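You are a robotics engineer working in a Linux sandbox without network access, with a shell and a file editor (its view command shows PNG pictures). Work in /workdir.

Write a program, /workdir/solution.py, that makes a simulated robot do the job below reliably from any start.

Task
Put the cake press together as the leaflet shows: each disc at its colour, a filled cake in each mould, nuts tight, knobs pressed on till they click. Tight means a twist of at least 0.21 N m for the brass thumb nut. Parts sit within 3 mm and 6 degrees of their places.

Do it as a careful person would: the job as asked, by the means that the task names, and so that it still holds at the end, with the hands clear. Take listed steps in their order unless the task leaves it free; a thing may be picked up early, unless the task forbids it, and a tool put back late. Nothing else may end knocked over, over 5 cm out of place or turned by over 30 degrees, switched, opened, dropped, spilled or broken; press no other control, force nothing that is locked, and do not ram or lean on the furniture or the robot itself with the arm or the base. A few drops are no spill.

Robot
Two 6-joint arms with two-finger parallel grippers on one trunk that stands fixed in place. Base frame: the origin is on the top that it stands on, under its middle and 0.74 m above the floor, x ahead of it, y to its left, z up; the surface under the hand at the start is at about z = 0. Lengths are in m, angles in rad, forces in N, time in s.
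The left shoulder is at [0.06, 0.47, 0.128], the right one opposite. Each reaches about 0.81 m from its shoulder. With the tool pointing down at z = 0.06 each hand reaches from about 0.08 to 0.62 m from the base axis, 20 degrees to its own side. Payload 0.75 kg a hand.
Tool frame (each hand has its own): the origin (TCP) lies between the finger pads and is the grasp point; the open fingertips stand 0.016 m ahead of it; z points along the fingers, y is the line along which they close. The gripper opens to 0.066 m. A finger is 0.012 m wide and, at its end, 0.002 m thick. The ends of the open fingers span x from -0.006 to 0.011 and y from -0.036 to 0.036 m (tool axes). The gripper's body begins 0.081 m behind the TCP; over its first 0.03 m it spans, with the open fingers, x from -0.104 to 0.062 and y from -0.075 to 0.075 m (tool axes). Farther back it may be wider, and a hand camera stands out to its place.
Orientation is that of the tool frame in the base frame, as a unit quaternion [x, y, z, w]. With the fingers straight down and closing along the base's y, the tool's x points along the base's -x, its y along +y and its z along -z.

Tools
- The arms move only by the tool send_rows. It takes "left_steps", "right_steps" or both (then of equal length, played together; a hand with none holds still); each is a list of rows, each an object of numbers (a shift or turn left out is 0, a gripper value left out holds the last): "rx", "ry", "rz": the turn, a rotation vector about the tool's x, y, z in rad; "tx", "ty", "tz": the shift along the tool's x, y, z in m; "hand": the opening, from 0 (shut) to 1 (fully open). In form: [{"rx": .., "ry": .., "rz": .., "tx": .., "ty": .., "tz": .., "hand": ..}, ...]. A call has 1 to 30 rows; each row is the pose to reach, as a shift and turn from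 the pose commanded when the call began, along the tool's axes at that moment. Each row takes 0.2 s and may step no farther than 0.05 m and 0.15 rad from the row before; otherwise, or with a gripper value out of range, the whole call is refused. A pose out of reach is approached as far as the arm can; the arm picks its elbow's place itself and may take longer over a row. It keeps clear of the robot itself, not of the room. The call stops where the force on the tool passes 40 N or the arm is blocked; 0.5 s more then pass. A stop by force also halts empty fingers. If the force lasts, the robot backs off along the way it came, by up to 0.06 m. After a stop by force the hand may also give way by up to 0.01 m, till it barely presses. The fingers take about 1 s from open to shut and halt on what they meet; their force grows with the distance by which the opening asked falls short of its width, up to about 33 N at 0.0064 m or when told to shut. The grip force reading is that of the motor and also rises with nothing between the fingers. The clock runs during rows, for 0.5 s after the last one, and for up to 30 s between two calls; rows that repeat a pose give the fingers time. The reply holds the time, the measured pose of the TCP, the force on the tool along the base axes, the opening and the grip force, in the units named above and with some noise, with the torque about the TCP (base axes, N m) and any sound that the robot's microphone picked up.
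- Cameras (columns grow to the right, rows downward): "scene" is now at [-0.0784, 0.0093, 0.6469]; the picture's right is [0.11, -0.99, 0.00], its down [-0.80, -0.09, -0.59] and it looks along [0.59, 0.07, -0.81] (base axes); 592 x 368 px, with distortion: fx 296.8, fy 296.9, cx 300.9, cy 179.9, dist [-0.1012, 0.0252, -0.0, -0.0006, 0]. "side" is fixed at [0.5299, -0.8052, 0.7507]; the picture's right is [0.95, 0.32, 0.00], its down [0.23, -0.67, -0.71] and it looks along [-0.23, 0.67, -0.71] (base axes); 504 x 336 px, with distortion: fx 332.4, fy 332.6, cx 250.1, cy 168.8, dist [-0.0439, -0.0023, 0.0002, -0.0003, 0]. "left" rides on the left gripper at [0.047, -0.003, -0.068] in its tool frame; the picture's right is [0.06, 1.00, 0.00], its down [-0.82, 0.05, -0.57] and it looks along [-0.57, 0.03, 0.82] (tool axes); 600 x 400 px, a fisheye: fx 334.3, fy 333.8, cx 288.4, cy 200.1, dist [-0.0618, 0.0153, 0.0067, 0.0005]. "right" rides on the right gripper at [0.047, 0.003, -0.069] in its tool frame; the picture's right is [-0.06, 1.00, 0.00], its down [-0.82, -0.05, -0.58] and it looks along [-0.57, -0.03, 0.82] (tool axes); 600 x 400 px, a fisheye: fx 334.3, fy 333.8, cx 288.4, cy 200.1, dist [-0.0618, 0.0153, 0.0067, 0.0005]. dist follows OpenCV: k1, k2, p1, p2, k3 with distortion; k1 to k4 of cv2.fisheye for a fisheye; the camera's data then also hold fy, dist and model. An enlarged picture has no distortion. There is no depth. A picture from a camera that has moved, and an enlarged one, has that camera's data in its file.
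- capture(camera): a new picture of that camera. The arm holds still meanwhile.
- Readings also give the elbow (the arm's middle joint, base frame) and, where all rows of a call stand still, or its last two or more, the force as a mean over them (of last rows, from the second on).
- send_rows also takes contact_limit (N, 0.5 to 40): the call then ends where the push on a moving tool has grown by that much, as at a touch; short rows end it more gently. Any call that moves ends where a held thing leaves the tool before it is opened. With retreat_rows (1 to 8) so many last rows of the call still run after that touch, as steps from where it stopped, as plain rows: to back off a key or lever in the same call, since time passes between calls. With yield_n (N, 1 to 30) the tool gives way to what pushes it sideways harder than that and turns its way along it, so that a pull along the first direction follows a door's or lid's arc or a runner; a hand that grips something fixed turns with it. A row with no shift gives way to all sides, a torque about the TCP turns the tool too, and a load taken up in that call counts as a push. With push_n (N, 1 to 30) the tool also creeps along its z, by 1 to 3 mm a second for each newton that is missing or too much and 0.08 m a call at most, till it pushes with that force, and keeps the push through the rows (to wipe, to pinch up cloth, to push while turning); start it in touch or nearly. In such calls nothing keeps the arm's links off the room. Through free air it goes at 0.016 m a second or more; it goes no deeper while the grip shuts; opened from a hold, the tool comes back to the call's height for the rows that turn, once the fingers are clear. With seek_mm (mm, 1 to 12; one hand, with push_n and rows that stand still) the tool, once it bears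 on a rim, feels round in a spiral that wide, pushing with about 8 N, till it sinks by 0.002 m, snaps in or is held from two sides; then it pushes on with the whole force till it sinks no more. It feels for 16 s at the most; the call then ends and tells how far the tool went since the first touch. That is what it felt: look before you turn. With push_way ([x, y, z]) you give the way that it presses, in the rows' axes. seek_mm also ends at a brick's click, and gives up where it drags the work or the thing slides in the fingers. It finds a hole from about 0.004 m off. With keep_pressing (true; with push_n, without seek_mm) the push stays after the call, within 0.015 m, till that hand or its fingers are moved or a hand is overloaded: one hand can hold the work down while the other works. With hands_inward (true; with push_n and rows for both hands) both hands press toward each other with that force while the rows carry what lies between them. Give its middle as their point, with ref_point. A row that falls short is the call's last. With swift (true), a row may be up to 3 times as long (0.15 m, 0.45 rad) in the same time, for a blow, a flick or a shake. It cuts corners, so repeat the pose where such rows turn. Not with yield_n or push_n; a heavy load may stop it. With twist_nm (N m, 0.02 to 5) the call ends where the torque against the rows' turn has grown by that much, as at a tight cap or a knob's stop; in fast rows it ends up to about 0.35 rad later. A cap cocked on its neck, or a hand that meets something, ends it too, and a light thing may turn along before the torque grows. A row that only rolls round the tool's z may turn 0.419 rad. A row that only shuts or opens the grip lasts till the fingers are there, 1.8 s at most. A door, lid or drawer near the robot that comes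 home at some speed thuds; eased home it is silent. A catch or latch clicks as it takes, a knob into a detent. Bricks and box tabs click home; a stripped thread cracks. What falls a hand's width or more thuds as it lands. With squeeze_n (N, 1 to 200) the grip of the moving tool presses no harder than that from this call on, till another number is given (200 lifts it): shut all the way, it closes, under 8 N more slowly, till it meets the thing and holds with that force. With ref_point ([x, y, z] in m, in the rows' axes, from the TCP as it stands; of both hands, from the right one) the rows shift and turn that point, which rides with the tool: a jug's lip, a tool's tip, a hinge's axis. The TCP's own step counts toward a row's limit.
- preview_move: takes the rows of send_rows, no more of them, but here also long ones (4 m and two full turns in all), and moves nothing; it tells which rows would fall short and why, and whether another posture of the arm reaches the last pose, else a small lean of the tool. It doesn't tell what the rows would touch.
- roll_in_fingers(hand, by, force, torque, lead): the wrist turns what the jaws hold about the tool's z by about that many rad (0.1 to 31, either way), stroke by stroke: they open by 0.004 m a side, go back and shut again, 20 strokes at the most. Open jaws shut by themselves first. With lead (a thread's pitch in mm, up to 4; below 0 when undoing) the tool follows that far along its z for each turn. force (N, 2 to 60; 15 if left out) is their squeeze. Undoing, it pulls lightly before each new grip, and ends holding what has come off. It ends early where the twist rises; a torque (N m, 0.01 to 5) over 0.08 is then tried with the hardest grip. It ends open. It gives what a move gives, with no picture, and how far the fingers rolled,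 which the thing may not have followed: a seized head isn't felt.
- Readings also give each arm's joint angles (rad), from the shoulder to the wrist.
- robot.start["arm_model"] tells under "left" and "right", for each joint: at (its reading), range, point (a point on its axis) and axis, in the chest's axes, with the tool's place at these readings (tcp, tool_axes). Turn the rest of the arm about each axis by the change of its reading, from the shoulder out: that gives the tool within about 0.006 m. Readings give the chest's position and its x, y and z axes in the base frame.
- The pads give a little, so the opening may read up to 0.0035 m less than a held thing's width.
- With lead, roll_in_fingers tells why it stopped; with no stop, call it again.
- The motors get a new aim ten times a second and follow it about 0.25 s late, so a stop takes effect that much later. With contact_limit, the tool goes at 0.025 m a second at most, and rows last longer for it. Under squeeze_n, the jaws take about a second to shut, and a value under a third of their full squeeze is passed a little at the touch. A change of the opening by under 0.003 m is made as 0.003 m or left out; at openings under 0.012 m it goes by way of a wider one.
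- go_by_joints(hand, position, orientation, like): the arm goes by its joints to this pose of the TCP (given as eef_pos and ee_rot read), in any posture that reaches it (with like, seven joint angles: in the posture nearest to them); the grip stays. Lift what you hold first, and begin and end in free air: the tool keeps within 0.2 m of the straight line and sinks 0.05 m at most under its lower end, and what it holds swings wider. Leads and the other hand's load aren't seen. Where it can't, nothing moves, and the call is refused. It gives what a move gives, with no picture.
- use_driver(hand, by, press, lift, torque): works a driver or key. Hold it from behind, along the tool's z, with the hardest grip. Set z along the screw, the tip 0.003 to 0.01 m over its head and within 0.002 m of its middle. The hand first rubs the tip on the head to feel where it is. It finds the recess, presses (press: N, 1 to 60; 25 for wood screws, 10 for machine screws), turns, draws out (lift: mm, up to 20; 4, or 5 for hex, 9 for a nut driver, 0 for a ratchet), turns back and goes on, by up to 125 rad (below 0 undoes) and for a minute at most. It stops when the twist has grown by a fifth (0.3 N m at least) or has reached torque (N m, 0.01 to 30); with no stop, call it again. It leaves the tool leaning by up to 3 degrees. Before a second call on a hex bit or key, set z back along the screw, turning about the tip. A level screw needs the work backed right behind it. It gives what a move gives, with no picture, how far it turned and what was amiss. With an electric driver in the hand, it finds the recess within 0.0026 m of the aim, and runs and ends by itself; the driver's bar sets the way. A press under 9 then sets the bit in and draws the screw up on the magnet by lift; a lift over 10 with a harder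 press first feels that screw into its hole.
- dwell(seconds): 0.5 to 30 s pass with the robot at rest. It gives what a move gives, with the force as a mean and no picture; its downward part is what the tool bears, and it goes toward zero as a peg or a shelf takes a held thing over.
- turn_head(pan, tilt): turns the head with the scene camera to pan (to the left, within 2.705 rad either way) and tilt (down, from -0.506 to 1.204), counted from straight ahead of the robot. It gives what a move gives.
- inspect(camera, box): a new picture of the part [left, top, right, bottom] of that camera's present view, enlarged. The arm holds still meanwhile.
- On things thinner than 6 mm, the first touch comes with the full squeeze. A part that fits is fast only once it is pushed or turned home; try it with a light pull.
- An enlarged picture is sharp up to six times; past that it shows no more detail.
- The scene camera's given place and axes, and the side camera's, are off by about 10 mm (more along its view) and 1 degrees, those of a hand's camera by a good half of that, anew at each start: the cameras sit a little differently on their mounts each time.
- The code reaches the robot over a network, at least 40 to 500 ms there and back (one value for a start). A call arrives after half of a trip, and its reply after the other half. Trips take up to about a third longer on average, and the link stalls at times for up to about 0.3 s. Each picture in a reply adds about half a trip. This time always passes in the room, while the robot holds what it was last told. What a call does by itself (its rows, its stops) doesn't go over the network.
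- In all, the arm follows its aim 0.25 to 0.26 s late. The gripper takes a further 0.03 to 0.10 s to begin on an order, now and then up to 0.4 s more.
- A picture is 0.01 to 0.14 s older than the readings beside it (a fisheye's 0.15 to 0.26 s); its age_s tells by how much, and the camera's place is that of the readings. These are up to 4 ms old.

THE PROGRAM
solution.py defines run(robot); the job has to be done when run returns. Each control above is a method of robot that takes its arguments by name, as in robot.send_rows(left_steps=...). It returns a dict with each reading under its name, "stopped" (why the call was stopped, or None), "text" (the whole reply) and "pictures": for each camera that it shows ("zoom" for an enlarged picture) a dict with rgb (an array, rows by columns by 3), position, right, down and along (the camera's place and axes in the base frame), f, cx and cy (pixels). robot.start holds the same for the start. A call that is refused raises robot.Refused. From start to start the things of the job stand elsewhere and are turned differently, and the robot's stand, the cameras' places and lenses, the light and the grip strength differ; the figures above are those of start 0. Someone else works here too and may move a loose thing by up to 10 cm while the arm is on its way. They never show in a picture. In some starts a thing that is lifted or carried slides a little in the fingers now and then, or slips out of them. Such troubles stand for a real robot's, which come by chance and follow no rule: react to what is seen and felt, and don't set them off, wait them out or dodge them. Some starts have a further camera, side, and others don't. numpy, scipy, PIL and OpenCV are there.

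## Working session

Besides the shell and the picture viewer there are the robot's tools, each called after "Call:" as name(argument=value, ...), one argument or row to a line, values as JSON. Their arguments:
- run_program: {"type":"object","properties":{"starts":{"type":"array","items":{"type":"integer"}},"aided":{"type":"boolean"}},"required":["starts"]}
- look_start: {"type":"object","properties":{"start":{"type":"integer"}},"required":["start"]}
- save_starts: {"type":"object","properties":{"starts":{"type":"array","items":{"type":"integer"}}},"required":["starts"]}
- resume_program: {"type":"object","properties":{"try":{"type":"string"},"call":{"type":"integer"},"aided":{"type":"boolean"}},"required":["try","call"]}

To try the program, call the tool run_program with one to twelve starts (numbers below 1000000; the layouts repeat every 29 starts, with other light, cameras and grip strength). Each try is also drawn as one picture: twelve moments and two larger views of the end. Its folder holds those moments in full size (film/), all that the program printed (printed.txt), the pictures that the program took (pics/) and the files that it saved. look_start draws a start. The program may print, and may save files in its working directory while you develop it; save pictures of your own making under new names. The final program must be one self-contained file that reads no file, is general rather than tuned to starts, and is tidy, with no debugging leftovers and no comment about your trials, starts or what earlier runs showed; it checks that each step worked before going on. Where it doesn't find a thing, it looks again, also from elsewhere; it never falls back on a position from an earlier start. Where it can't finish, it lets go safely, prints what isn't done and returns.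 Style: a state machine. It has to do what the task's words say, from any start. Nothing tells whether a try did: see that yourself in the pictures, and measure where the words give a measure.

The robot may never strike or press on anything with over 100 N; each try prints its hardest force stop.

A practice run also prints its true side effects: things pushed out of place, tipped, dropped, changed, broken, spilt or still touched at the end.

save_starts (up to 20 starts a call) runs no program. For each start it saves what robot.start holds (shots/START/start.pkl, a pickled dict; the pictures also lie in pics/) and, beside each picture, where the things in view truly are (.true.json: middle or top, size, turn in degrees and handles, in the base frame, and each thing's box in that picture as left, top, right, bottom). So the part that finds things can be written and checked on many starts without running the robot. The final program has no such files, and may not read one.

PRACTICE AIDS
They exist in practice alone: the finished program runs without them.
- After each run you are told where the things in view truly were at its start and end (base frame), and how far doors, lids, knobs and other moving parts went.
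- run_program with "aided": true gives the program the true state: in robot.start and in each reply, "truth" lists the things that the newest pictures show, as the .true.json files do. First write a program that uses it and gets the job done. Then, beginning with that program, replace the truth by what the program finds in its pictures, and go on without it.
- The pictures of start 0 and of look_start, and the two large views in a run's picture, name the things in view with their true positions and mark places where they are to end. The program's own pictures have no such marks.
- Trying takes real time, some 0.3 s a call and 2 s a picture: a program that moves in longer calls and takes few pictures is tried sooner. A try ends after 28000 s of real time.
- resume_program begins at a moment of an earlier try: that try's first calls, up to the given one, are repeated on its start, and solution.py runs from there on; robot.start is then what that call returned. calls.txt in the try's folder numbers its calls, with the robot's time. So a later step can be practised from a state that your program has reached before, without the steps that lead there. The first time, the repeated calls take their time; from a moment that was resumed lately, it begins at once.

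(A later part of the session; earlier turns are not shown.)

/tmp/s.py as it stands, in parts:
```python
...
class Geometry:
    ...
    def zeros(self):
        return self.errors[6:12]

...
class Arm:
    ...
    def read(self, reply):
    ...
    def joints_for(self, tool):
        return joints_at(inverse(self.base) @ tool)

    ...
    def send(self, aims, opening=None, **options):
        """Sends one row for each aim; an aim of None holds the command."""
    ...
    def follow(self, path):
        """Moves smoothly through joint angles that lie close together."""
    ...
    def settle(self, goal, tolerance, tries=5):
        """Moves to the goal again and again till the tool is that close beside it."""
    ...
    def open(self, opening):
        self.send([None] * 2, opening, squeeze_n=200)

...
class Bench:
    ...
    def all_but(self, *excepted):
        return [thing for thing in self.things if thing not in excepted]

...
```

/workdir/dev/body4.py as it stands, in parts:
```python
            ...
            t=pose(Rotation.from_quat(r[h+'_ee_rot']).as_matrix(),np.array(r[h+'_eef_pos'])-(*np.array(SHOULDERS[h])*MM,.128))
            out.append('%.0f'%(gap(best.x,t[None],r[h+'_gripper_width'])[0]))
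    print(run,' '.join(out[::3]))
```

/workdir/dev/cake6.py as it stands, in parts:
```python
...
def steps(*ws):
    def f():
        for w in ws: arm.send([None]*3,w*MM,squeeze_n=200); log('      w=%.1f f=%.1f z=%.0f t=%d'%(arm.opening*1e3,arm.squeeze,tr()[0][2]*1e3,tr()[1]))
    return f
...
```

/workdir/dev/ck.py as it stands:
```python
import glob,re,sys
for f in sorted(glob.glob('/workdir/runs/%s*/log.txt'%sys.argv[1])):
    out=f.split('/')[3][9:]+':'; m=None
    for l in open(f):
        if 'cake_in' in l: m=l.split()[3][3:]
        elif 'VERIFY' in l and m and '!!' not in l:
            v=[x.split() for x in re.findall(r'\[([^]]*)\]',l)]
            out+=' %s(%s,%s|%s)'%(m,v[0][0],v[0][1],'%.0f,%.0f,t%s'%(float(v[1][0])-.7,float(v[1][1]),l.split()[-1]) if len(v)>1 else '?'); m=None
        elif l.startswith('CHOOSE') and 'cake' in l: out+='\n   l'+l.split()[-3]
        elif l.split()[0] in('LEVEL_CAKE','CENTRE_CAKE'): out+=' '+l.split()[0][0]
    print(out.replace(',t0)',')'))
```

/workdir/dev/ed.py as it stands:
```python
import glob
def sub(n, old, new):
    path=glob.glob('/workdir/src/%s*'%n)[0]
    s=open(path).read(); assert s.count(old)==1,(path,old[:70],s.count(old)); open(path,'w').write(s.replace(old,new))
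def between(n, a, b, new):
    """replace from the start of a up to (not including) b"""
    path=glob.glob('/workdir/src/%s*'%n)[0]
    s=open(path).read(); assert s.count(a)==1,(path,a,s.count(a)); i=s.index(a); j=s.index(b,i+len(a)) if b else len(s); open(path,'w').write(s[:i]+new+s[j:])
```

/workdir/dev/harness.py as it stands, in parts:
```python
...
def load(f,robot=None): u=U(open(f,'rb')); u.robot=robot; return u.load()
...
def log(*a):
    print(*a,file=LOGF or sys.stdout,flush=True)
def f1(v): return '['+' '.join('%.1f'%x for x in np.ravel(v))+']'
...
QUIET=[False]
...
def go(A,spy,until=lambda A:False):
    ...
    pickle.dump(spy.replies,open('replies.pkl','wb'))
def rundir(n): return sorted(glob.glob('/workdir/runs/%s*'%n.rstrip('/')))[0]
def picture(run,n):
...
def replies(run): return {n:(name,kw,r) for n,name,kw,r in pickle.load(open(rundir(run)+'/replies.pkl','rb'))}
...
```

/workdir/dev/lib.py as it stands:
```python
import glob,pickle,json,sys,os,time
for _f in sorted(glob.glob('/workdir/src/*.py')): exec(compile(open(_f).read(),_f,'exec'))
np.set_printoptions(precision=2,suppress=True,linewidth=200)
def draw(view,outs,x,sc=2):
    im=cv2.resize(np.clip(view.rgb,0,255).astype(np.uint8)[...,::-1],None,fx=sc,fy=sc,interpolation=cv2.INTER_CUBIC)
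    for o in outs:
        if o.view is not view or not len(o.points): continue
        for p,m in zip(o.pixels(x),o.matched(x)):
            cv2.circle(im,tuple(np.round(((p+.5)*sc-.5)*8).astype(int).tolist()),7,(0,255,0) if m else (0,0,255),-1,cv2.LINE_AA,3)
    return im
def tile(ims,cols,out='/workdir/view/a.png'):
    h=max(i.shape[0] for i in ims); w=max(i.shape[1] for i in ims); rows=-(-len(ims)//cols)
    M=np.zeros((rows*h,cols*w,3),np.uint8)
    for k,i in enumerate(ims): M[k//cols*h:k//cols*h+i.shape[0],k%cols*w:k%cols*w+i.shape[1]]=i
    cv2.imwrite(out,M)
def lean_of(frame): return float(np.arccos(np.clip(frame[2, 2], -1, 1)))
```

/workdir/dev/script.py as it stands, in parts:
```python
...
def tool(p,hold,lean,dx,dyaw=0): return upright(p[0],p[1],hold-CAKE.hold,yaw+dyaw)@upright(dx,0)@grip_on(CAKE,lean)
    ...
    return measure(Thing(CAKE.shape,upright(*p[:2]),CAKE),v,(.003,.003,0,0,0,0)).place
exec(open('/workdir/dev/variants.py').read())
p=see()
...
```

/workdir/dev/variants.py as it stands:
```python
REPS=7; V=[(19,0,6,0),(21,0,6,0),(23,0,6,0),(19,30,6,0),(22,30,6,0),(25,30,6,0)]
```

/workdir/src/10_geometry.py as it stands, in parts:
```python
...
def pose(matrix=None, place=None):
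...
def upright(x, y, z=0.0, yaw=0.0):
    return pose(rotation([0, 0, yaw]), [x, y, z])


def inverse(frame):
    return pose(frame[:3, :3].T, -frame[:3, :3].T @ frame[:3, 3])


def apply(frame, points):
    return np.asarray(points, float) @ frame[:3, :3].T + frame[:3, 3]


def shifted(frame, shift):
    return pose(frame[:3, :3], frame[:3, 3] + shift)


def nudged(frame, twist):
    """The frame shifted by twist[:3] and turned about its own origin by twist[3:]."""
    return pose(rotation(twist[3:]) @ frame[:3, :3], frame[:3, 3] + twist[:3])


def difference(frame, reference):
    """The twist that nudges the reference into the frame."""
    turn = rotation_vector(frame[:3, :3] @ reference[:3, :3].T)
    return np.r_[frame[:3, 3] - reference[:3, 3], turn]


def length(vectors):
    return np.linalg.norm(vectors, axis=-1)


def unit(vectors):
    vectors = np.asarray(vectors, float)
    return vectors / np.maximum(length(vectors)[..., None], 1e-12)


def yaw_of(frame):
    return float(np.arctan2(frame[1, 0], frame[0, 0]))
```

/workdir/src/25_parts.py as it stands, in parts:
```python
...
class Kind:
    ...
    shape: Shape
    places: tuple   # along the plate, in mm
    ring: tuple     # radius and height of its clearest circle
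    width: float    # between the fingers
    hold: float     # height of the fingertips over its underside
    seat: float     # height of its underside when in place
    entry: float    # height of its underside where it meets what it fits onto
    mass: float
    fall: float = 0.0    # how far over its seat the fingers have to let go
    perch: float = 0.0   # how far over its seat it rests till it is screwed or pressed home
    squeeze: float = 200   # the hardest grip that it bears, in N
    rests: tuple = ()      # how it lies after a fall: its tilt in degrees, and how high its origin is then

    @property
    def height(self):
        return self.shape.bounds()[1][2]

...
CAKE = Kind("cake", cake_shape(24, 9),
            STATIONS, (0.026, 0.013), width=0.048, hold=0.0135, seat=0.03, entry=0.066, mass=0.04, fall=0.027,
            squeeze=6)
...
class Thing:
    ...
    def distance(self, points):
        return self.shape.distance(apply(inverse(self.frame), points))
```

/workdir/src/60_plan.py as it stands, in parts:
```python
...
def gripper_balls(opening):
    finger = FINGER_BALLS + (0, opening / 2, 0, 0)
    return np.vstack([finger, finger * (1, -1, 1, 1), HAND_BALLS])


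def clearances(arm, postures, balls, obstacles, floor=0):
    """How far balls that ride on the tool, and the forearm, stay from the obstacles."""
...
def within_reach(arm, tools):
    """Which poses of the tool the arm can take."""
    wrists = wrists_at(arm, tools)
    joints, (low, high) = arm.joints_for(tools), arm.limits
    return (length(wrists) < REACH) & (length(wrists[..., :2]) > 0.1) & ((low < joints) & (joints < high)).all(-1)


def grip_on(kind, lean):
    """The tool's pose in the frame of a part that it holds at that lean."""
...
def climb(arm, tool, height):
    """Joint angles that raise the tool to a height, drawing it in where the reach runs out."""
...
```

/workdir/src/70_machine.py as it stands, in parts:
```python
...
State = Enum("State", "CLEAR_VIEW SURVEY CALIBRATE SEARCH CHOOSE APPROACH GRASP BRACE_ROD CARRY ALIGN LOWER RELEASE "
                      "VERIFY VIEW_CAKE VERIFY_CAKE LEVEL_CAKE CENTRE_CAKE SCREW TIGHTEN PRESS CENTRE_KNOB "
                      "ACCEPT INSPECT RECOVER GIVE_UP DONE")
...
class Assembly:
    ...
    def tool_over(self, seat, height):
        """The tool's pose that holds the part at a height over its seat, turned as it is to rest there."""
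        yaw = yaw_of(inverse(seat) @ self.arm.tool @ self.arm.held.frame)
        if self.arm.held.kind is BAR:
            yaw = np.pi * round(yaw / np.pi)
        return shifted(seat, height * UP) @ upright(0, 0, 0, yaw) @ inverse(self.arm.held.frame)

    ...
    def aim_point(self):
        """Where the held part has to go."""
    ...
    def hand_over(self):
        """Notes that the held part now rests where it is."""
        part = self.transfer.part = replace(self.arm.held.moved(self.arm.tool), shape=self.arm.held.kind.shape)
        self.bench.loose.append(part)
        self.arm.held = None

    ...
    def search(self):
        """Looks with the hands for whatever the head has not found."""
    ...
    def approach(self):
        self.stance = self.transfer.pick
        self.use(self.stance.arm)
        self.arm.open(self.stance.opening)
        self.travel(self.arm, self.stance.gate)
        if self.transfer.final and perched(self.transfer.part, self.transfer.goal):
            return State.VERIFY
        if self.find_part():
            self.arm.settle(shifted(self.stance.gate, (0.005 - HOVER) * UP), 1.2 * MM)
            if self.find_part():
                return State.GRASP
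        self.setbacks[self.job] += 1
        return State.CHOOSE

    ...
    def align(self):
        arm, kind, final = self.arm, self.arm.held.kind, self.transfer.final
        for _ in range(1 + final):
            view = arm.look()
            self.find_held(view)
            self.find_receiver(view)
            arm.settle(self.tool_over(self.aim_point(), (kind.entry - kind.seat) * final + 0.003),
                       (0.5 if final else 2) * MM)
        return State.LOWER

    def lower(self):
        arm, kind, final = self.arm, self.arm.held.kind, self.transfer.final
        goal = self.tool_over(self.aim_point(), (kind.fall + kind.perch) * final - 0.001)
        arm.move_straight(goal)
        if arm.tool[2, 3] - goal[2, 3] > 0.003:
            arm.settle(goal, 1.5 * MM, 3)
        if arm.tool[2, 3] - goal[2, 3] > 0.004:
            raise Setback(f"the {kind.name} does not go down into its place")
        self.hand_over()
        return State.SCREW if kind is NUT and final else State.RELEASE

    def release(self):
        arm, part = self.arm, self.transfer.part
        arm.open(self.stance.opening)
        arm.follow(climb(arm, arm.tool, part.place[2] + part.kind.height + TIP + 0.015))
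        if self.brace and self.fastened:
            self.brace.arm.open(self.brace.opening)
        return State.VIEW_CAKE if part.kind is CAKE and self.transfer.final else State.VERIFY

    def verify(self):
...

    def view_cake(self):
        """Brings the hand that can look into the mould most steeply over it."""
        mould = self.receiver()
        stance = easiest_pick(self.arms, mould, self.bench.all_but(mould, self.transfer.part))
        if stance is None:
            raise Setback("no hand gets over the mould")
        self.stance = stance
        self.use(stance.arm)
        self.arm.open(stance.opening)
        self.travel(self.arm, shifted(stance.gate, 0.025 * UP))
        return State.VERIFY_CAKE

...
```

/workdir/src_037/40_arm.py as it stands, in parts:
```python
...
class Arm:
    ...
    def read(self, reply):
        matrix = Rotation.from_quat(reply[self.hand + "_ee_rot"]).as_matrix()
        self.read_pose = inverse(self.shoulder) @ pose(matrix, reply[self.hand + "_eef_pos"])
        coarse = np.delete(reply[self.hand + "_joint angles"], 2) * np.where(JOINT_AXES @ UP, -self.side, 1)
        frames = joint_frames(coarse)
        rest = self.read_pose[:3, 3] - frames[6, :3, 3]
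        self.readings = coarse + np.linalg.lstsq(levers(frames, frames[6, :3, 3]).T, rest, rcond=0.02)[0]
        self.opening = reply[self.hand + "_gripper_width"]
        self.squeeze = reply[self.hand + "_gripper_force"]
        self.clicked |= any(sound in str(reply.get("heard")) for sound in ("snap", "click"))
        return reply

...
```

```bash
cd /workdir/dev; grep "^h[0-9]" ../runs/045_start17/log.txt | sort -s -k1,1 | cut -c1-130
```

```text
h19_l0_s6_x0 yaw 144 w=39.7 f=3.3 held [-0.4 -1.7 20.9] 0 creep -1.2 fall 9 0 shift [-3.2 0.5] tilt 0
h19_l0_s6_x0 yaw 56 w=39.8 f=4.5 held [-0.1 -1.5 19.9] 0 creep -1.0 fall 13 0 shift [0.4 0.3] tilt 0
h19_l30_s6_x0 yaw 9 w=40.5 f=4.6 held [4.4 -2.1 19.3] 1 creep -0.2 fall 13 0 shift [4.8 0.1] tilt 0
h19_l30_s6_x0 yaw 101 w=40.2 f=4.1 held [6.4 -1.4 20.6] 1 creep -0.6 fall 11 0 shift [-8.8 -1.1] tilt 0
h21_l0_s6_x0 yaw 167 w=38.7 f=3.6 held [0.2 -1.8 22.3] 0 creep -0.0 fall 12 0 shift [15.6 0.2] tilt 0
h21_l0_s6_x0 yaw 79 w=38.6 f=3.6 held [0.7 -1.4 22.3] 1 creep -0.7 fall 13 0 shift [0.9 1.2] tilt 0
h22_l30_s6_x0 yaw 33 w=39.7 f=3.7 held [6.2 -1.8 22.1] 1 creep -0.5 fall 10 0 shift [1.6 -2.3] tilt 0
h22_l30_s6_x0 yaw 136 w=37.4 f=4.6 held [5.0 -1.5 23.9] 0 creep 0.7 fall 9 0 shift [2.5 -0.3] tilt 0
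h23_l0_s6_x0 LIFT FAILED w=0.0 yaw 10 [0.3 -1.1 28.0]
h23_l0_s6_x0 LIFT FAILED w=0.0 yaw 101 [0.1 -0.5 28.2]
h25_l30_s6_x0 LIFT FAILED w=0.0 yaw 56 [10.5 0.2 28.0]
```

```bash
cd /workdir/dev
cat > t.py <<'E'
from ed import *
sub('25','hold=0.0135, seat=0.03, entry=0.066, mass=0.04, fall=0.027,','hold=0.018, seat=0.03, entry=0.066, mass=0.04, fall=0.024,')
sub('25','# how far over its seat the fingers have to let go','# how far over its seat it is when the fingers near what it goes into')
sub('70','''        goal = self.tool_over(self.aim_point(), (kind.fall + kind.perch) * final - 0.001)
''','''        goal = self.tool_over(self.aim_point(), kind.perch * final - 0.001)
''')
sub('70','''                       (0.5 if final else 2) * MM)
        return State.LOWER
''','''                       (0.5 if final else 2) * MM)
        return State.SINK_CAKE if kind is CAKE and final else State.LOWER
''')
sub('70','''        return State.VIEW_CAKE if part.kind is CAKE and self.transfer.final else State.VERIFY
''','''        return State.VERIFY
''')
sub('70','''    def view_cake(self):
''','''    def sink_cake(self):
        """Lets go of the cake as low as the fingers fit into the mould, so that it has no room to turn over."""
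        arm, goal = self.arm, self.tool_over(self.aim_point(), 0)
        fingertips = apply(goal, FINGER_BALLS[:, :3])[:, 2].min()
        arm.settle(shifted(goal, (CAKE.entry - 0.002 - fingertips) * UP), 0.8 * MM, 3)
        self.hand_over()
        arm.open(CAKE.width - MM)
        arm.follow(climb(arm, arm.tool, arm.tool[2, 3] + 0.02))
        return State.VIEW_CAKE

    def view_cake(self):
''')
sub('70','''"VERIFY VIEW_CAKE VERIFY_CAKE LEVEL_CAKE CENTRE_CAKE SCREW TIGHTEN PRESS CENTRE_KNOB "''','''"VERIFY SINK_CAKE VIEW_CAKE VERIFY_CAKE LEVEL_CAKE CENTRE_CAKE SCREW TIGHTEN PRESS CENTRE_KNOB "''')
E
python t.py; ls ../runs/037_start25/ck | grep CHOOSE | head -12; grep "^CHOOSE" ../runs/037_start25/log.txt | grep cake | cut -c1-60; echo "go(A,spy,until=lambda A:len(A.bench.seated)==9)" > script.py
```

```text
0067_CHOOSE.pkl
0090_CHOOSE.pkl
0113_CHOOSE.pkl
0138_CHOOSE.pkl
0160_CHOOSE.pkl
0185_CHOOSE.pkl
0206_CHOOSE.pkl
0281_CHOOSE.pkl
0326_CHOOSE.pkl
0370_CHOOSE.pkl
0399_CHOOSE.pkl
0428_CHOOSE.pkl
CHOOSE #206 t=393 cpu=0.3 cake 0 right final from [432.6 -29
CHOOSE #281 t=537 cpu=0.1 cake 1 right final from [357.5 -29
CHOOSE #326 t=629 cpu=0.1 cake 2 right final from [282.6 -29
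```

```bash
cd /workdir/dev; echo "037_start25 0206_CHOOSE" > resume.txt
```

```text
(no output)
```

Call:
resume_program(
  try="037_start25",
  call=206,
  aided=true,
)

```text
start 25: the program ran to its end; ended at 915 s after 288 calls; force stops 0; side effects: none; picture: runs/046_start25/film.png
truly, at the start (base frame, m): red pattern disc middle [0.375, 0.375, 0.007], turned -65.0 degrees; tall ring mould middle [0.285, 0.484, 0.025], turned 4.0 degrees; filled cake middle [0.283, -0.291, 0.017], turned -92.0 degrees; plunger middle [0.06, 0.096, 0.057], turned 83.0 degrees; yellow pattern disc middle [0.549, 0.3, 0.007], turned 170.0 degrees; tall ring mould middle [0.376, 0.468, 0.025], turned 160.0 degrees; filled cake middle [0.358, -0.294, 0.017], turned -22.0 degrees; plunger middle [0.389, -0.119, 0.057], turned -163.0 degrees; green pattern disc middle [0.246, 0.313, 0.007], turned 93.0 degrees; tall ring mould middle [0.55, 0.451, 0.025], turned 136.0 degrees; filled cake middle [0.433, -0.297, 0.017], turned 48.0 degrees; plunger middle [0.398, -0.007, 0.057], turned 116.0 degrees; guide bar middle [0.21, 0.059, 0.006], turned -89.0 degrees; black knob middle [0.082, 0.289, 0.014], turned 88.0 degrees; black knob middle [0.006, 0.286, 0.014], turned -85.0 degrees; black knob middle [0.217, 0.42, 0.014], turned -161.0 degrees
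truly, at the end (base frame, m): red pattern disc middle [0.299, 0.147, 0.023], turned -86.0 degrees; tall ring mould middle [0.3, -0.017, 0.041], turned -52.0 degrees; filled cake middle [0.3, -0.017, 0.043], turned -58.0 degrees; plunger middle [0.06, 0.096, 0.057], turned 83.0 degrees; yellow pattern disc middle [0.3, 0.065, 0.023], turned 41.0 degrees; tall ring mould middle [0.299, 0.148, 0.041], turned 101.0 degrees; filled cake middle [0.301, 0.066, 0.043], turned 15.0 degrees; plunger middle [0.389, -0.119, 0.057], turned -163.0 degrees; green pattern disc middle [0.3, -0.017, 0.023], turned 47.0 degrees; tall ring mould middle [0.299, 0.064, 0.041], turned 71.0 degrees; filled cake middle [0.3, 0.149, 0.043], turned 39.0 degrees; plunger middle [0.397, -0.008, 0.057], turned 116.0 degrees; guide bar middle [0.21, 0.059, 0.006], turned -89.0 degrees; black knob middle [0.082, 0.289, 0.014], turned 88.0 degrees; black knob middle [0.006, 0.286, 0.014], turned -85.0 degrees; black knob middle [0.217, 0.42, 0.014], turned -161.0 degrees
Setback in CARRY: the right arm was stopped: stopped in row 10 (right hand): the held thing left the tool; the commanded pose is now the measured one
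Setback in GRASP: the left arm was stopped: stopped in row 4 (left hand): the held thing left the tool; the commanded pose is now the measured one
Setback in CARRY: the left arm was stopped: stopped in row 9 (left hand): the held thing left the tool; the commanded pose is now the measured one
Setback in GRASP: the right arm was stopped: stopped in row 5 (right hand): the held thing left the tool; the commanded pose is now the measured one
Setback in GRASP: the right arm was stopped: stopped in row 5 (right hand): the held thing left the tool; the commanded pose is now the measured one
Setback in APPROACH: the cake is not where it was
Setback in GRASP: the right arm was stopped: stopped in row 5 (right hand): the held thing left the tool; the commanded pose is now the measured one
```

```bash
cd /workdir/dev; cat > sk.py <<'E'
"""sk.py RUN: cake height at release and landing"""
from harness import *
for d in sorted(glob.glob('/workdir/runs/%s*'%sys.argv[1])):
    run=d.split('/')[-1]; R=replies(run); out=[]
    for f in sorted(glob.glob(d+'/ck/*SINK_CAKE*')):
        A=load(f)[0]; n=int(os.path.basename(f)[:4]); seat=A.transfer.goal[:3,3]; h=A.arm.hand
        def tr(k,name='cake'):
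            c=sorted([x for x in R[k][2].get('truth') or [] if name in x['name']],key=lambda x:length(np.array(x['centre'])[:2]-seat[:2]))
            return (np.array(c[0]['centre'])-(.0007,0,0)-seat,c[0]['tilt']) if c else (np.zeros(3)*np.nan,-1)
        k=[k for k in range(n+1,n+9) if k in R and 'squeeze_n' in R[k][1]]
        if not k: continue
        k=k[0]
        out.append('l%.0f n%d w%.0f>%.0f fall %.0f>%.0f t%d mz%.0f'%(180-lean_of(A.arm.tool)/DEG,k-n-1,R[k-1][2][h+'_gripper_width']*1e3,R[k][2][h+'_gripper_width']*1e3,tr(k-1)[0][2]*1e3-13,tr(k)[0][2]*1e3-13,tr(k+1)[1],tr(k+1,'mould')[0][2]*1e3-11))
    print(run[9:],' | '.join(out))
E
python sk.py 046; python ck.py 046; python sum.py 046
```

```text
25 l20 n1 w40>48 fall 12>-0 t180 mz0 | l10 n1 w40>47 fall 16>-0 t0 mz0 | l20 n3 w39>44 fall 16>-0 t0 mz18
25:
   l30
   l0
   l10
   l20 .59(-0.1,0.9|1,3,t180) L .54(1.1,0.0|1,3,t180) C .68(0.9,-1.0|-0,2,t180)
   l10 .80(0.6,0.0|1,1)
   l0
   l10
   l10
   l0
   l20 .10(0.1,0.5|-1,1) L .84(0.5,1.0|-0,0)
046_start25
#206 cake 0 r l30 c6.3: w=38.9
      #225 send_rows: heard: thud / stopped in row 10 (right hand): the held thing left the tool; the commanded pose is now the measured one
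   !! CARRY: the right arm was stopped: stopped in row 10 (right hand): the held thing left the tool;  SURVEY#227
#239 cake 0 l l0 c0.0: #248LEFT
   !! GRASP: the left arm was stopped: stopped in row 4 (left hand): the held thing left the tool; the w=17.2 SURVEY#250
#262 cake 0 l l10 c1.2: w=38.6 #275LEFT
   !! CARRY: the left arm was stopped: stopped in row 9 (left hand): the held thing left the tool; the SURVEY#277
#288 cake 0 l l20 c3.7: w=40.3 ov13:rece0.00 ov15:rece0.00 SINK_CAKE#307 t=592 [-0.1 0.9 0.0] tilt 0.0 TRUE [1.6 3.1 0.0] tilt 180 LEVEL_CAKE#314 t=607 [1.1 0.0 0.0] tilt 0.0 TRUE [1.6 3.1 0.0] tilt 180 CENTRE_CAKE#322 t=628 [0.9 -1.0 0.0] tilt 0.0 TRUE [0.6 2.1 0.0] tilt 180
#335 cake 1 r l10 c2.0: w=39.9 SINK_CAKE#358 t=703 [0.6 0.0 0.0] tilt 0.0 TRUE [1.6 1.1 0.0] tilt 0
#369 cake 2 r l0 c0.0: #381LEFT
   !! GRASP: the right arm was stopped: stopped in row 5 (right hand): the held thing left the tool; t w=22.1 SURVEY#383
#394 cake 2 r l10 c1.2: #404LEFT
   !! GRASP: the right arm was stopped: stopped in row 5 (right hand): the held thing left the tool; t w=21.8 SURVEY#406
#417 cake 2 r l10 c1.5: ov35:part0.22
   !! APPROACH: the cake is not where it was SURVEY#423
#434 cake 2 r l0 c2.0: #445LEFT
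   !! GRASP: the right arm was stopped: stopped in row 5 (right hand): the held thing left the tool; t w=21.5 SURVEY#447
#458 cake 2 r l20 c3.1: w=38.9 SINK_CAKE#477 ov45:rece0.01 ov46:cake0.10 t=899 [0.1 0.5 -0.0] tilt 0.0 TRUE [-0.4 1.1 0.0] tilt 0 LEVEL_CAKE#486 t=914 [0.5 1.0 0.0] tilt 0.0 TRUE [0.6 0.1 0.0] tilt 0
```

```bash
cd /workdir/dev
cat > cgr.py <<'E'
"""cgr.py RUN: every cake grasp: true height of fingertips over underside, width, force, outcome"""
from harness import *
rows=[]
for pat in sys.argv[1:]:
  for d in sorted(glob.glob('/workdir/runs/%s*'%pat)):
    run=d.split('/')[-1]; R=replies(run); out=[]
    for f in sorted(glob.glob(d+'/ck/*GRASP*')):
        A=load(f)[0]
        if A.job[0] is not CAKE: continue
        n=int(os.path.basename(f)[:4]); arm=A.arm; h=arm.hand; p=A.transfer.part.place; arm.clicked=False
        k=[k for k in range(n+1,n+9) if k in R and 'squeeze_n' in R[k][1]]
        if not k: continue
        k=k[0]
        def tip(k):
            arm.read(R[k][2]); T=arm.tool
            c=min([x for x in R[k][2]['truth'] if 'cake' in x['name']],key=lambda x:length(np.array(x['centre'])-T[:3,3]))
            return (apply(T,FINGER_BALLS[:,:3])[:,2].min()-.0008-c['centre'][2]+.013)*1e3,c['tilt']
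        s='l%.0f t%d tip %.1f'%(180-lean_of(A.stance.tool)/DEG,tip(k-1)[1],tip(k-1)[0])
        for j in (k,k+1,k+5):
            if j in R and h+'_gripper_width' in R[j][2]: s+=' > %.1f(w%.0f f%.1f)'%(tip(j)[0],R[j][2][h+'_gripper_width']*1e3,R[j][2][h+'_gripper_force'])
        print(run[:3],run[9:],h[0],s)
E
python cgr.py 046 037_start2[35]
```

```text
046 25 r l30 t0 tip 15.4 > 15.6(w40 f3.5) > 15.8(w39 f3.8) > 155.1(w16 f0.1)
046 25 l l0 t0 tip 20.6 > 20.8(w38 f3.5) > 33.2(w17 f0.0) > 283.7(w62 f0.1)
046 25 l l10 t0 tip 19.9 > 20.2(w39 f3.9) > 20.2(w39 f3.8) > 113.0(w0 f0.2)
046 25 l l20 t180 tip 19.9 > 20.2(w41 f7.4) > 20.4(w40 f5.3) > 20.7(w40 f5.5)
046 25 r l10 t0 tip 16.0 > 16.4(w40 f3.3) > 16.0(w40 f3.4)
046 25 r l0 t0 tip 16.9 > 17.5(w40 f3.2) > 32.1(w22 f0.1) > 269.0(w62 f0.0)
046 25 r l10 t0 tip 16.7 > 17.1(w39 f5.7) > 29.6(w22 f0.0) > 266.6(w62 f0.0)
046 25 r l0 t0 tip 18.0 > 19.3(w39 f4.0) > 32.1(w22 f0.0) > 267.8(w62 f0.0)
046 25 r l20 t0 tip 15.4 > 16.8(w39 f3.7) > 15.9(w39 f4.4)
037 23 r l20 t0 tip 10.9 > 11.0(w41 f3.1) > 11.7(w41 f3.5) > 11.8(w41 f3.9)
037 23 r l0 t0 tip 13.7 > 13.7(w43 f3.2) > 17.0(w39 f4.2) > 148.2(w0 f2.7)
037 23 r l10 t164 tip 9.8 > 9.6(w42 f4.3) > 10.7(w42 f4.4)
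037 23 r l0 t0 tip 14.2 > 14.2(w42 f3.4) > 14.7(w42 f3.5)
037 25 r l30 t0 tip 9.7 > 10.4(w42 f3.4) > 10.3(w42 f3.5) > 12.4(w41 f4.2)
037 25 r l10 t0 tip 11.5 > 11.7(w42 f3.7) > 12.4(w42 f4.3)
037 25 r l0 t0 tip 13.7 > 13.9(w43 f3.3) > 16.8(w40 f3.9)
```

```bash
cd /workdir/dev; cat > cake8.py <<'E'
import harness
harness.QUIET[0]=True
b=A.bench; arm=A.arms[1]; rng=np.random.default_rng(1)
object.__setattr__(CAKE,'hold',0.010)
go(A,spy,until=lambda A:A.state is State.APPROACH)
cake=A.transfer.part; res=[]
for x in np.arange(.05,.55,.02):
  for y in np.arange(-.58,-.1,.02):
    yaw=np.arctan2(y+.47,x-.06); r=np.hypot(y+.47,x-.06)
    T=np.array([upright(x,y,.005,yaw+d)@grip_on(CAKE,l*DEG) for d in(-.5,0,.5) for l in(0,30)])
    if within_reach(arm,T).all() and .27<r<.5:
        res.append((min(clearances(arm,arm.joints_for(T),gripper_balls(.066),b.all_but(cake)).min(),min(t.distance([x,y,.01]) for t in b.all_but(cake))-.035)-.01*abs(r-.35),x,y,yaw))
_,x,y,yaw=max(res); spot=np.array([x,y,0]); log(max(res))
A.transfer=replace(A.transfer,goal=upright(*spot),final=False)
go(A,spy,until=lambda A:A.state is State.CHOOSE)
def tr():
    c=min([x for x in spy.last['truth'] if 'cake' in x['name']],key=lambda x:length(np.array(x['centre'])-spot))
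    return np.array(c['centre'])-(.0007,0,0),c['tilt'],c['yaw']
def tool(p,hold,lean,dx,dyaw=0): return upright(p[0],p[1],hold-CAKE.hold,yaw+dyaw)@upright(dx,0)@grip_on(CAKE,lean)
def via(*Ts):
    path=[]; s=arm.tool
    for T in Ts: path+=[arm.joints_for(nudged(s,difference(T,s)*k/5)) for k in range(1,6)]; s=T
    try: arm.follow(path)
    except Setback as e: log(e)
def plain(): arm.send([None],.064,squeeze_n=200)
exec(open('/workdir/dev/variants.py').read())
arm.open(.064); via(tool(spot,.04,0,0))
for rep in range(REPS):
    for hold,lean,sq,dx,rel in V:
        name='h%d_l%d_s%d_x%d_%s'%(hold,lean,sq,dx,rel.__name__); p,t00,_=tr()
        T=tool(p,hold*MM,lean*DEG,dx*MM,rng.uniform(-.25,.25)); via(shifted(T,(.03-hold*MM)*UP),T); arm.send([None]*2,0,squeeze_n=sq); cy=(tr()[2]-yaw_of(arm.tool)/DEG)%180
        G=pose(T[:3,:3],T[:3,3]+(spot-p)*(1,1,0)+FALL*UP); via(shifted(T,.01*UP),G)
        before,t0,y0=tr(); held=apply(inverse(arm.tool),before); w=arm.opening; f=arm.squeeze
        rel(); after,t,y1=tr(); ax=np.array([unit(G[:3,0]*(1,1,0)),G[:3,1]])
        log(name,'yaw %3.0f w=%.1f f=%.1f'%(cy,w*1e3,f),'held',f1(held*1e3),t0,'fall %.0f'%((before[2]-.013)*1e3),'shift',f1(ax@(after-before)*1e3),'tilt',t,'dyaw %.0f'%((y1-y0+180)%360-180))
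E
echo "REPS=10; FALL=.025; V=[(h,0,6,x,plain) for h in (2.5,7,11.5) for x in (0,3)]" > variants.py; cp cake8.py script.py
```

```text
(no output)
```

Call:
resume_program(
  try="037_start25",
  call=206,
  aided=true,
)

```text
start 25: the program ran to its end; ended at 990 s after 263 calls; force stops 0; side effects: none; picture: runs/047_start25/film.png
truly, at the start (base frame, m): red pattern disc middle [0.375, 0.375, 0.007], turned -65.0 degrees; tall ring mould middle [0.285, 0.484, 0.025], turned 4.0 degrees; filled cake middle [0.283, -0.291, 0.017], turned -92.0 degrees; plunger middle [0.06, 0.096, 0.057], turned 83.0 degrees; yellow pattern disc middle [0.549, 0.3, 0.007], turned 170.0 degrees; tall ring mould middle [0.376, 0.468, 0.025], turned 160.0 degrees; filled cake middle [0.358, -0.294, 0.017], turned -22.0 degrees; plunger middle [0.389, -0.119, 0.057], turned -163.0 degrees; green pattern disc middle [0.246, 0.313, 0.007], turned 93.0 degrees; tall ring mould middle [0.55, 0.451, 0.025], turned 136.0 degrees; filled cake middle [0.433, -0.297, 0.017], turned 48.0 degrees; plunger middle [0.398, -0.007, 0.057], turned 116.0 degrees; guide bar middle [0.21, 0.059, 0.006], turned -89.0 degrees; black knob middle [0.082, 0.289, 0.014], turned 88.0 degrees; black knob middle [0.006, 0.286, 0.014], turned -85.0 degrees; black knob middle [0.217, 0.42, 0.014], turned -161.0 degrees
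truly, at the end (base frame, m): red pattern disc middle [0.3, 0.147, 0.023], turned -85.0 degrees; tall ring mould middle [0.3, -0.017, 0.041], turned -56.0 degrees; filled cake middle [0.283, -0.291, 0.017], turned -92.0 degrees; plunger middle [0.06, 0.096, 0.057], turned 83.0 degrees; yellow pattern disc middle [0.3, 0.066, 0.023], turned 40.0 degrees; tall ring mould middle [0.3, 0.147, 0.041], turned 99.0 degrees; filled cake middle [0.49, -0.539, 0.013], turned 155.0 degrees; plunger middle [0.389, -0.119, 0.057], turned -163.0 degrees; green pattern disc middle [0.3, -0.017, 0.023], turned 43.0 degrees; tall ring mould middle [0.299, 0.066, 0.041], turned 76.0 degrees; filled cake middle [0.433, -0.297, 0.017], turned 48.0 degrees; plunger middle [0.398, -0.007, 0.057], turned 116.0 degrees; guide bar middle [0.21, 0.059, 0.006], turned -89.0 degrees; black knob middle [0.082, 0.289, 0.014], turned 88.0 degrees; black knob middle [0.006, 0.286, 0.014], turned -85.0 degrees; black knob middle [0.217, 0.42, 0.014], turned -161.0 degrees
```

```bash
cd /workdir/dev; grep "^h[0-9]" ../runs/047_start25/log.txt | sort -s -k1,1 -k3,3n | sed 's/_l0_s6//;s/_plain//' | cut -c1-130
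```

```text
h11_x0 yaw   2 w=40.3 f=5.5 held [-0.6 0.3 15.6] 0 fall 23 shift [-2.5 3.4] tilt 0 dyaw -4
h11_x0 yaw   9 w=41.6 f=3.7 held [0.3 -0.1 14.0] 0 fall 24 shift [-1.0 -11.0] tilt 0 dyaw 0
h11_x0 yaw  38 w=41.9 f=3.7 held [-0.7 0.7 14.9] 0 fall 24 shift [-1.3 -0.6] tilt 0 dyaw 3
h11_x0 yaw  39 w=41.6 f=3.9 held [-0.7 0.6 13.8] 0 fall 24 shift [0.0 0.0] tilt 0 dyaw -2
h11_x0 yaw  75 w=40.9 f=4.5 held [-0.3 0.3 13.9] 0 fall 25 shift [-8.0 -29.1] tilt 0 dyaw -21
h11_x0 yaw  88 w=40.9 f=4.6 held [0.1 0.5 13.8] 0 fall 25 shift [-0.9 15.2] tilt 0 dyaw -3
h11_x0 yaw 116 w=40.3 f=4.0 held [0.1 0.3 14.4] 1 fall 24 shift [-1.0 1.0] tilt 0 dyaw -2
h11_x0 yaw 130 w=41.3 f=4.4 held [-0.6 0.4 14.4] 0 fall 23 shift [0.0 0.0] tilt 0 dyaw -1
h11_x0 yaw 158 w=39.9 f=3.7 held [-0.4 -0.4 15.5] 0 fall 23 shift [-8.8 -7.2] tilt 0 dyaw -4
h11_x0 yaw 173 w=41.6 f=3.9 held [0.8 1.0 15.3] 0 fall 24 shift [5.5 -12.3] tilt 0 dyaw -1
h11_x3 yaw   2 w=41.6 f=4.4 held [2.4 0.2 14.0] 0 fall 25 shift [-3.9 -4.1] tilt 0 dyaw -5
h11_x3 yaw  18 w=41.3 f=3.1 held [2.6 0.4 13.3] 0 fall 24 shift [-1.2 -24.2] tilt 0 dyaw 20
h11_x3 yaw  28 w=41.3 f=3.5 held [3.3 0.8 13.9] 0 fall 25 shift [-2.1 -19.1] tilt 0 dyaw -27
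h11_x3 yaw  40 w=41.6 f=4.6 held [2.3 0.1 14.8] 0 fall 23 shift [2.6 5.2] tilt 0 dyaw 0
h11_x3 yaw  78 w=40.6 f=4.6 held [1.5 0.2 15.7] 0 fall 22 shift [2.2 0.6] tilt 0 dyaw 0
h11_x3 yaw 119 w=40.6 f=3.9 held [2.8 0.4 14.7] 0 fall 24 shift [-0.7 2.1] tilt 0 dyaw -4
h11_x3 yaw 126 w=41.6 f=4.0 held [2.9 0.7 14.1] 0 fall 23 shift [0.4 2.0] tilt 0 dyaw -2
h11_x3 yaw 155 w=39.9 f=3.9 held [2.4 -0.1 14.9] 0 fall 24 shift [2.0 -0.0] tilt 0 dyaw -7
h11_x3 yaw 166 w=40.9 f=3.5 held [2.5 0.7 13.4] 0 fall 24 shift [0.0 0.0] tilt 0 dyaw 0
h11_x3 yaw 170 w=41.3 f=4.1 held [3.1 -0.0 14.8] 0 fall 23 shift [0.0 0.0] tilt 0 dyaw -1
h2_x0 yaw   5 w=40.3 f=5.2 held [-0.7 0.0 6.7] 0 fall 22 shift [0.1 1.0] tilt 0 dyaw -3
h2_x0 yaw  11 w=40.3 f=4.3 held [-0.9 0.2 5.1] 0 fall 24 shift [-1.9 0.7] tilt 0 dyaw 1
h2_x0 yaw  26 w=41.9 f=3.7 held [-1.4 0.6 5.7] 0 fall 23 shift [4.0 7.0] tilt 0 dyaw 0
h2_x0 yaw  41 w=41.9 f=3.4 held [-0.4 -0.1 6.2] 0 fall 22 shift [-5.7 -4.4] tilt 0 dyaw -17
h2_x0 yaw  49 w=41.9 f=3.9 held [0.3 0.6 5.6] 0 fall 23 shift [-1.0 0.2] tilt 0 dyaw 1
h2_x0 yaw  84 w=41.6 f=4.0 held [-0.3 0.5 5.3] 0 fall 24 shift [6.4 -3.1] tilt 0 dyaw -16
h2_x0 yaw 113 w=41.3 f=3.9 held [-0.3 -0.3 5.7] 0 fall 23 shift [-0.0 1.0] tilt 0 dyaw 0
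h2_x0 yaw 121 w=41.3 f=4.2 held [-0.0 0.0 5.5] 0 fall 24 shift [-9.9 1.5] tilt 0 dyaw -7
h2_x0 yaw 123 w=41.3 f=3.2 held [1.2 0.4 4.4] 0 fall 24 shift [1.6 3.8] tilt 0 dyaw 1
h2_x0 yaw 166 w=41.3 f=3.9 held [-1.7 0.6 4.5] 0 fall 24 shift [6.0 -4.1] tilt 0 dyaw 6
h2_x3 yaw  11 w=40.3 f=4.9 held [3.2 0.6 6.3] 0 fall 22 shift [-0.5 5.4] tilt 0 dyaw -2
h2_x3 yaw  12 w=41.3 f=4.3 held [2.3 0.7 5.2] 0 fall 24 shift [5.4 2.2] tilt 0 dyaw -1
h2_x3 yaw  31 w=40.9 f=4.4 held [2.8 0.6 6.0] 0 fall 22 shift [-6.0 0.3] tilt 0 dyaw -3
h2_x3 yaw  62 w=41.3 f=4.0 held [2.9 1.1 5.2] 0 fall 24 shift [-4.9 4.0] tilt 0 dyaw -5
h2_x3 yaw  68 w=41.3 f=3.9 held [2.6 0.3 6.2] 0 fall 23 shift [0.0 7.3] tilt 0 dyaw -2
h2_x3 yaw 101 w=41.3 f=3.9 held [2.6 0.2 4.8] 0 fall 23 shift [3.0 -0.1] tilt 0 dyaw 0
h2_x3 yaw 111 w=41.6 f=4.0 held [3.3 0.3 4.9] 0 fall 24 shift [16.0 1.0] tilt 0 dyaw 1
h2_x3 yaw 123 w=40.9 f=3.4 held [0.9 0.8 5.3] 0 fall 24 shift [3.9 -0.8] tilt 0 dyaw 2
h2_x3 yaw 172 w=41.9 f=4.1 held [2.7 0.2 5.8] 0 fall 23 shift [3.0 9.0] tilt 0 dyaw -17
h2_x3 yaw 175 w=41.6 f=3.9 held [3.4 0.8 5.0] 0 fall 24 shift [0.9 -0.4] tilt 0 dyaw 2
h7_x0 yaw  13 w=41.3 f=4.5 held [-1.3 0.8 10.1] 0 fall 24 shift [1.2 0.8] tilt 0 dyaw -1
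h7_x0 yaw  33 w=41.3 f=4.0 held [-1.0 0.4 10.9] 0 fall 23 shift [1.0 -0.1] tilt 0 dyaw -6
h7_x0 yaw  44 w=41.9 f=3.8 held [-0.5 0.5 10.0] 0 fall 22 shift [5.1 0.5] tilt 0 dyaw -2
h7_x0 yaw  52 w=41.6 f=4.3 held [-0.3 0.5 10.3] 0 fall 23 shift [-3.1 -1.9] tilt 0 dyaw 3
h7_x0 yaw 115 w=41.3 f=3.8 held [0.2 1.1 9.6] 0 fall 24 shift [-9.2 15.9] tilt 0 dyaw 0
h7_x0 yaw 120 w=40.6 f=4.5 held [-0.8 -0.4 9.9] 0 fall 24 shift [0.0 0.0] tilt 0 dyaw 2
h7_x0 yaw 135 w=41.6 f=3.7 held [0.9 0.5 9.9] 0 fall 25 shift [0.0 0.0] tilt 0 dyaw 0
h7_x0 yaw 155 w=40.9 f=3.9 held [0.6 -0.1 10.1] 0 fall 23 shift [18.0 2.3] tilt 0 dyaw 2
h7_x0 yaw 159 w=40.9 f=3.9 held [-0.3 0.5 10.0] 0 fall 23 shift [1.0 -0.1] tilt 0 dyaw 0
h7_x0 yaw 172 w=41.6 f=4.0 held [0.2 0.0 10.1] 0 fall 24 shift [-1.0 -0.0] tilt 0 dyaw -2
h7_x3 yaw  24 w=41.6 f=3.1 held [2.7 0.4 10.5] 0 fall 22 shift [2.4 -7.4] tilt 0 dyaw 1
h7_x3 yaw  33 w=41.3 f=4.3 held [3.8 0.3 10.6] 0 fall 23 shift [3.6 -2.0] tilt 0 dyaw 1
h7_x3 yaw  37 w=41.6 f=3.7 held [2.9 0.2 10.8] 0 fall 23 shift [5.0 1.9] tilt 0 dyaw -3
h7_x3 yaw  68 w=41.6 f=4.2 held [3.2 0.9 10.2] 0 fall 23 shift [8.6 12.1] tilt 0 dyaw 13
h7_x3 yaw 110 w=40.9 f=3.6 held [3.7 -0.0 9.5] 0 fall 25 shift [-13.8 -8.6] tilt 0 dyaw -31
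h7_x3 yaw 113 w=40.9 f=4.0 held [2.0 0.4 9.8] 0 fall 24 shift [0.0 0.0] tilt 0 dyaw 0
h7_x3 yaw 137 w=41.6 f=3.9 held [2.4 1.1 10.4] 0 fall 23 shift [1.3 0.5] tilt 0 dyaw 0
h7_x3 yaw 156 w=40.6 f=4.1 held [1.8 0.1 10.6] 0 fall 23 shift [11.9 -6.2] tilt 0 dyaw 1
h7_x3 yaw 157 w=41.3 f=3.6 held [2.4 -0.2 9.2] 0 fall 25 shift [6.9 3.1] tilt 0 dyaw 2
h7_x3 yaw 180 w=41.6 f=4.3 held [3.0 0.1 10.0] 0 fall 23 shift [-1.8 1.3] tilt 0 dyaw 2
```

```bash
cd /workdir/dev
sed -i 's/for hold,lean,sq,dx,rel in V:/for hold,lean,sq,dx,FALL,rel in V:/; s/FALL\*UP/FALL*MM*UP/; s/name=.h%d_l%d_s%d_x%d_%s.%(hold,lean,sq,dx,/name="h%d_l%d_s%d_x%d_f%02d_%s"%(hold,lean,sq,dx,FALL,/' cake8.py
cat > variants.py <<'E'
def two():
    arm.send([None]*3,arm.opening+.0005,squeeze_n=200); log('   w=%.1f f=%.1f z=%.0f'%(arm.opening*1e3,arm.squeeze,tr()[0][2]*1e3-13)); plain()
def ramp():
    w=arm.opening
    arm.read(spy.send_rows(right_steps=[{'hand':(w+k*.0005)/.066} for k in range(16)],squeeze_n=200)); plain()
def up():
    T=arm.tool
    arm.send([None,None]+[arm.aim(arm.joints_for(shifted(T,k*.03*UP)),0) for k in (1,2)],.064,squeeze_n=200,swift=True)
REPS=9; V=[(7,0,6,1.5,f,plain) for f in (3,8,15)]+[(7,0,6,1.5,25,r) for r in(two,ramp)]
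E
cp cake8.py script.py
```

```text
(no output)
```

Call:
resume_program(
  try="037_start25",
  call=206,
  aided=true,
)

```text
start 25: the program ran to its end; ended at 895 s after 222 calls; force stops 0; side effects: none; picture: runs/048_start25/film.png
truly, at the start (base frame, m): red pattern disc middle [0.375, 0.375, 0.007], turned -65.0 degrees; tall ring mould middle [0.285, 0.484, 0.025], turned 4.0 degrees; filled cake middle [0.283, -0.291, 0.017], turned -92.0 degrees; plunger middle [0.06, 0.096, 0.057], turned 83.0 degrees; yellow pattern disc middle [0.549, 0.3, 0.007], turned 170.0 degrees; tall ring mould middle [0.376, 0.468, 0.025], turned 160.0 degrees; filled cake middle [0.358, -0.294, 0.017], turned -22.0 degrees; plunger middle [0.389, -0.119, 0.057], turned -163.0 degrees; green pattern disc middle [0.246, 0.313, 0.007], turned 93.0 degrees; tall ring mould middle [0.55, 0.451, 0.025], turned 136.0 degrees; filled cake middle [0.433, -0.297, 0.017], turned 48.0 degrees; plunger middle [0.398, -0.007, 0.057], turned 116.0 degrees; guide bar middle [0.21, 0.059, 0.006], turned -89.0 degrees; black knob middle [0.082, 0.289, 0.014], turned 88.0 degrees; black knob middle [0.006, 0.286, 0.014], turned -85.0 degrees; black knob middle [0.217, 0.42, 0.014], turned -161.0 degrees
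truly, at the end (base frame, m): red pattern disc middle [0.3, 0.147, 0.023], turned -85.0 degrees; tall ring mould middle [0.3, -0.017, 0.041], turned -56.0 degrees; filled cake middle [0.283, -0.291, 0.017], turned -92.0 degrees; plunger middle [0.06, 0.096, 0.057], turned 83.0 degrees; yellow pattern disc middle [0.3, 0.066, 0.023], turned 40.0 degrees; tall ring mould middle [0.3, 0.147, 0.041], turned 99.0 degrees; filled cake middle [0.491, -0.539, 0.013], turned -72.0 degrees; plunger middle [0.389, -0.119, 0.057], turned -163.0 degrees; green pattern disc middle [0.3, -0.017, 0.023], turned 43.0 degrees; tall ring mould middle [0.299, 0.066, 0.041], turned 76.0 degrees; filled cake middle [0.433, -0.297, 0.017], turned 48.0 degrees; plunger middle [0.398, -0.007, 0.057], turned 116.0 degrees; guide bar middle [0.21, 0.059, 0.006], turned -89.0 degrees; black knob middle [0.082, 0.289, 0.014], turned 88.0 degrees; black knob middle [0.006, 0.286, 0.014], turned -85.0 degrees; black knob middle [0.217, 0.42, 0.014], turned -161.0 degrees
```

```bash
cd /workdir/dev; cat > c8.sh <<'E'
grep "^h[0-9]" ../runs/$1*/log.txt | python -c "
import sys,re,collections
D=collections.defaultdict(list)
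for l in sys.stdin:
    m=re.search(r'fall (\S+) shift \[(\S+) (\S+)\] tilt (\d+)',l); D[l.split()[0]].append('%s:(%.0f,%.0f)%s'%(m[1],float(m[2]),float(m[3]),'' if m[4]=='0' else 'T'+m[4]))
for k in sorted(D): print(k,*D[k])
"
E
bash c8.sh 048; grep "^   w" ../runs/048*/log.txt | tr '\n' ' '
```

```text
h7_l0_s6_x1_f03_plain 3:(-1,-1) 2:(0,0) 1:(1,1) 3:(0,0) 2:(-1,-1) 2:(1,1) 3:(0,0) 3:(-5,-0) 2:(0,0)
h7_l0_s6_x1_f08_plain 7:(3,2) 8:(4,-2) 7:(-8,-1) 8:(0,0) 6:(-2,0) 6:(1,-2) 8:(1,-1) 6:(2,-2) 7:(-4,-0)
h7_l0_s6_x1_f15_plain 14:(7,-1) 14:(4,1) 14:(-0,-1) 14:(-2,-1) 13:(5,-9) 13:(3,6) 15:(-1,2) 14:(4,4) 13:(-1,0)
h7_l0_s6_x1_f25_ramp 24:(0,5) 25:(-1,-8) 24:(20,-14) 24:(14,5) 22:(6,-9) 23:(2,-8) 24:(13,-10) 24:(7,1) 23:(0,0)
h7_l0_s6_x1_f25_two 24:(0,0) 25:(1,-0) 24:(5,3) 24:(-0,-8) 25:(0,0) 23:(2,11) 23:(2,-1) 24:(0,-3) 23:(3,-3)
   w=41.6 f=0.2 z=0    w=40.6 f=0.0 z=0    w=41.6 f=0.0 z=0    w=40.9 f=0.0 z=0    w=42.2 f=0.1 z=0    w=41.9 f=0.0 z=0    w=40.9 f=0.1 z=0    w=42.2 f=0.1 z=0    w=41.9 f=0.0 z=0 
```

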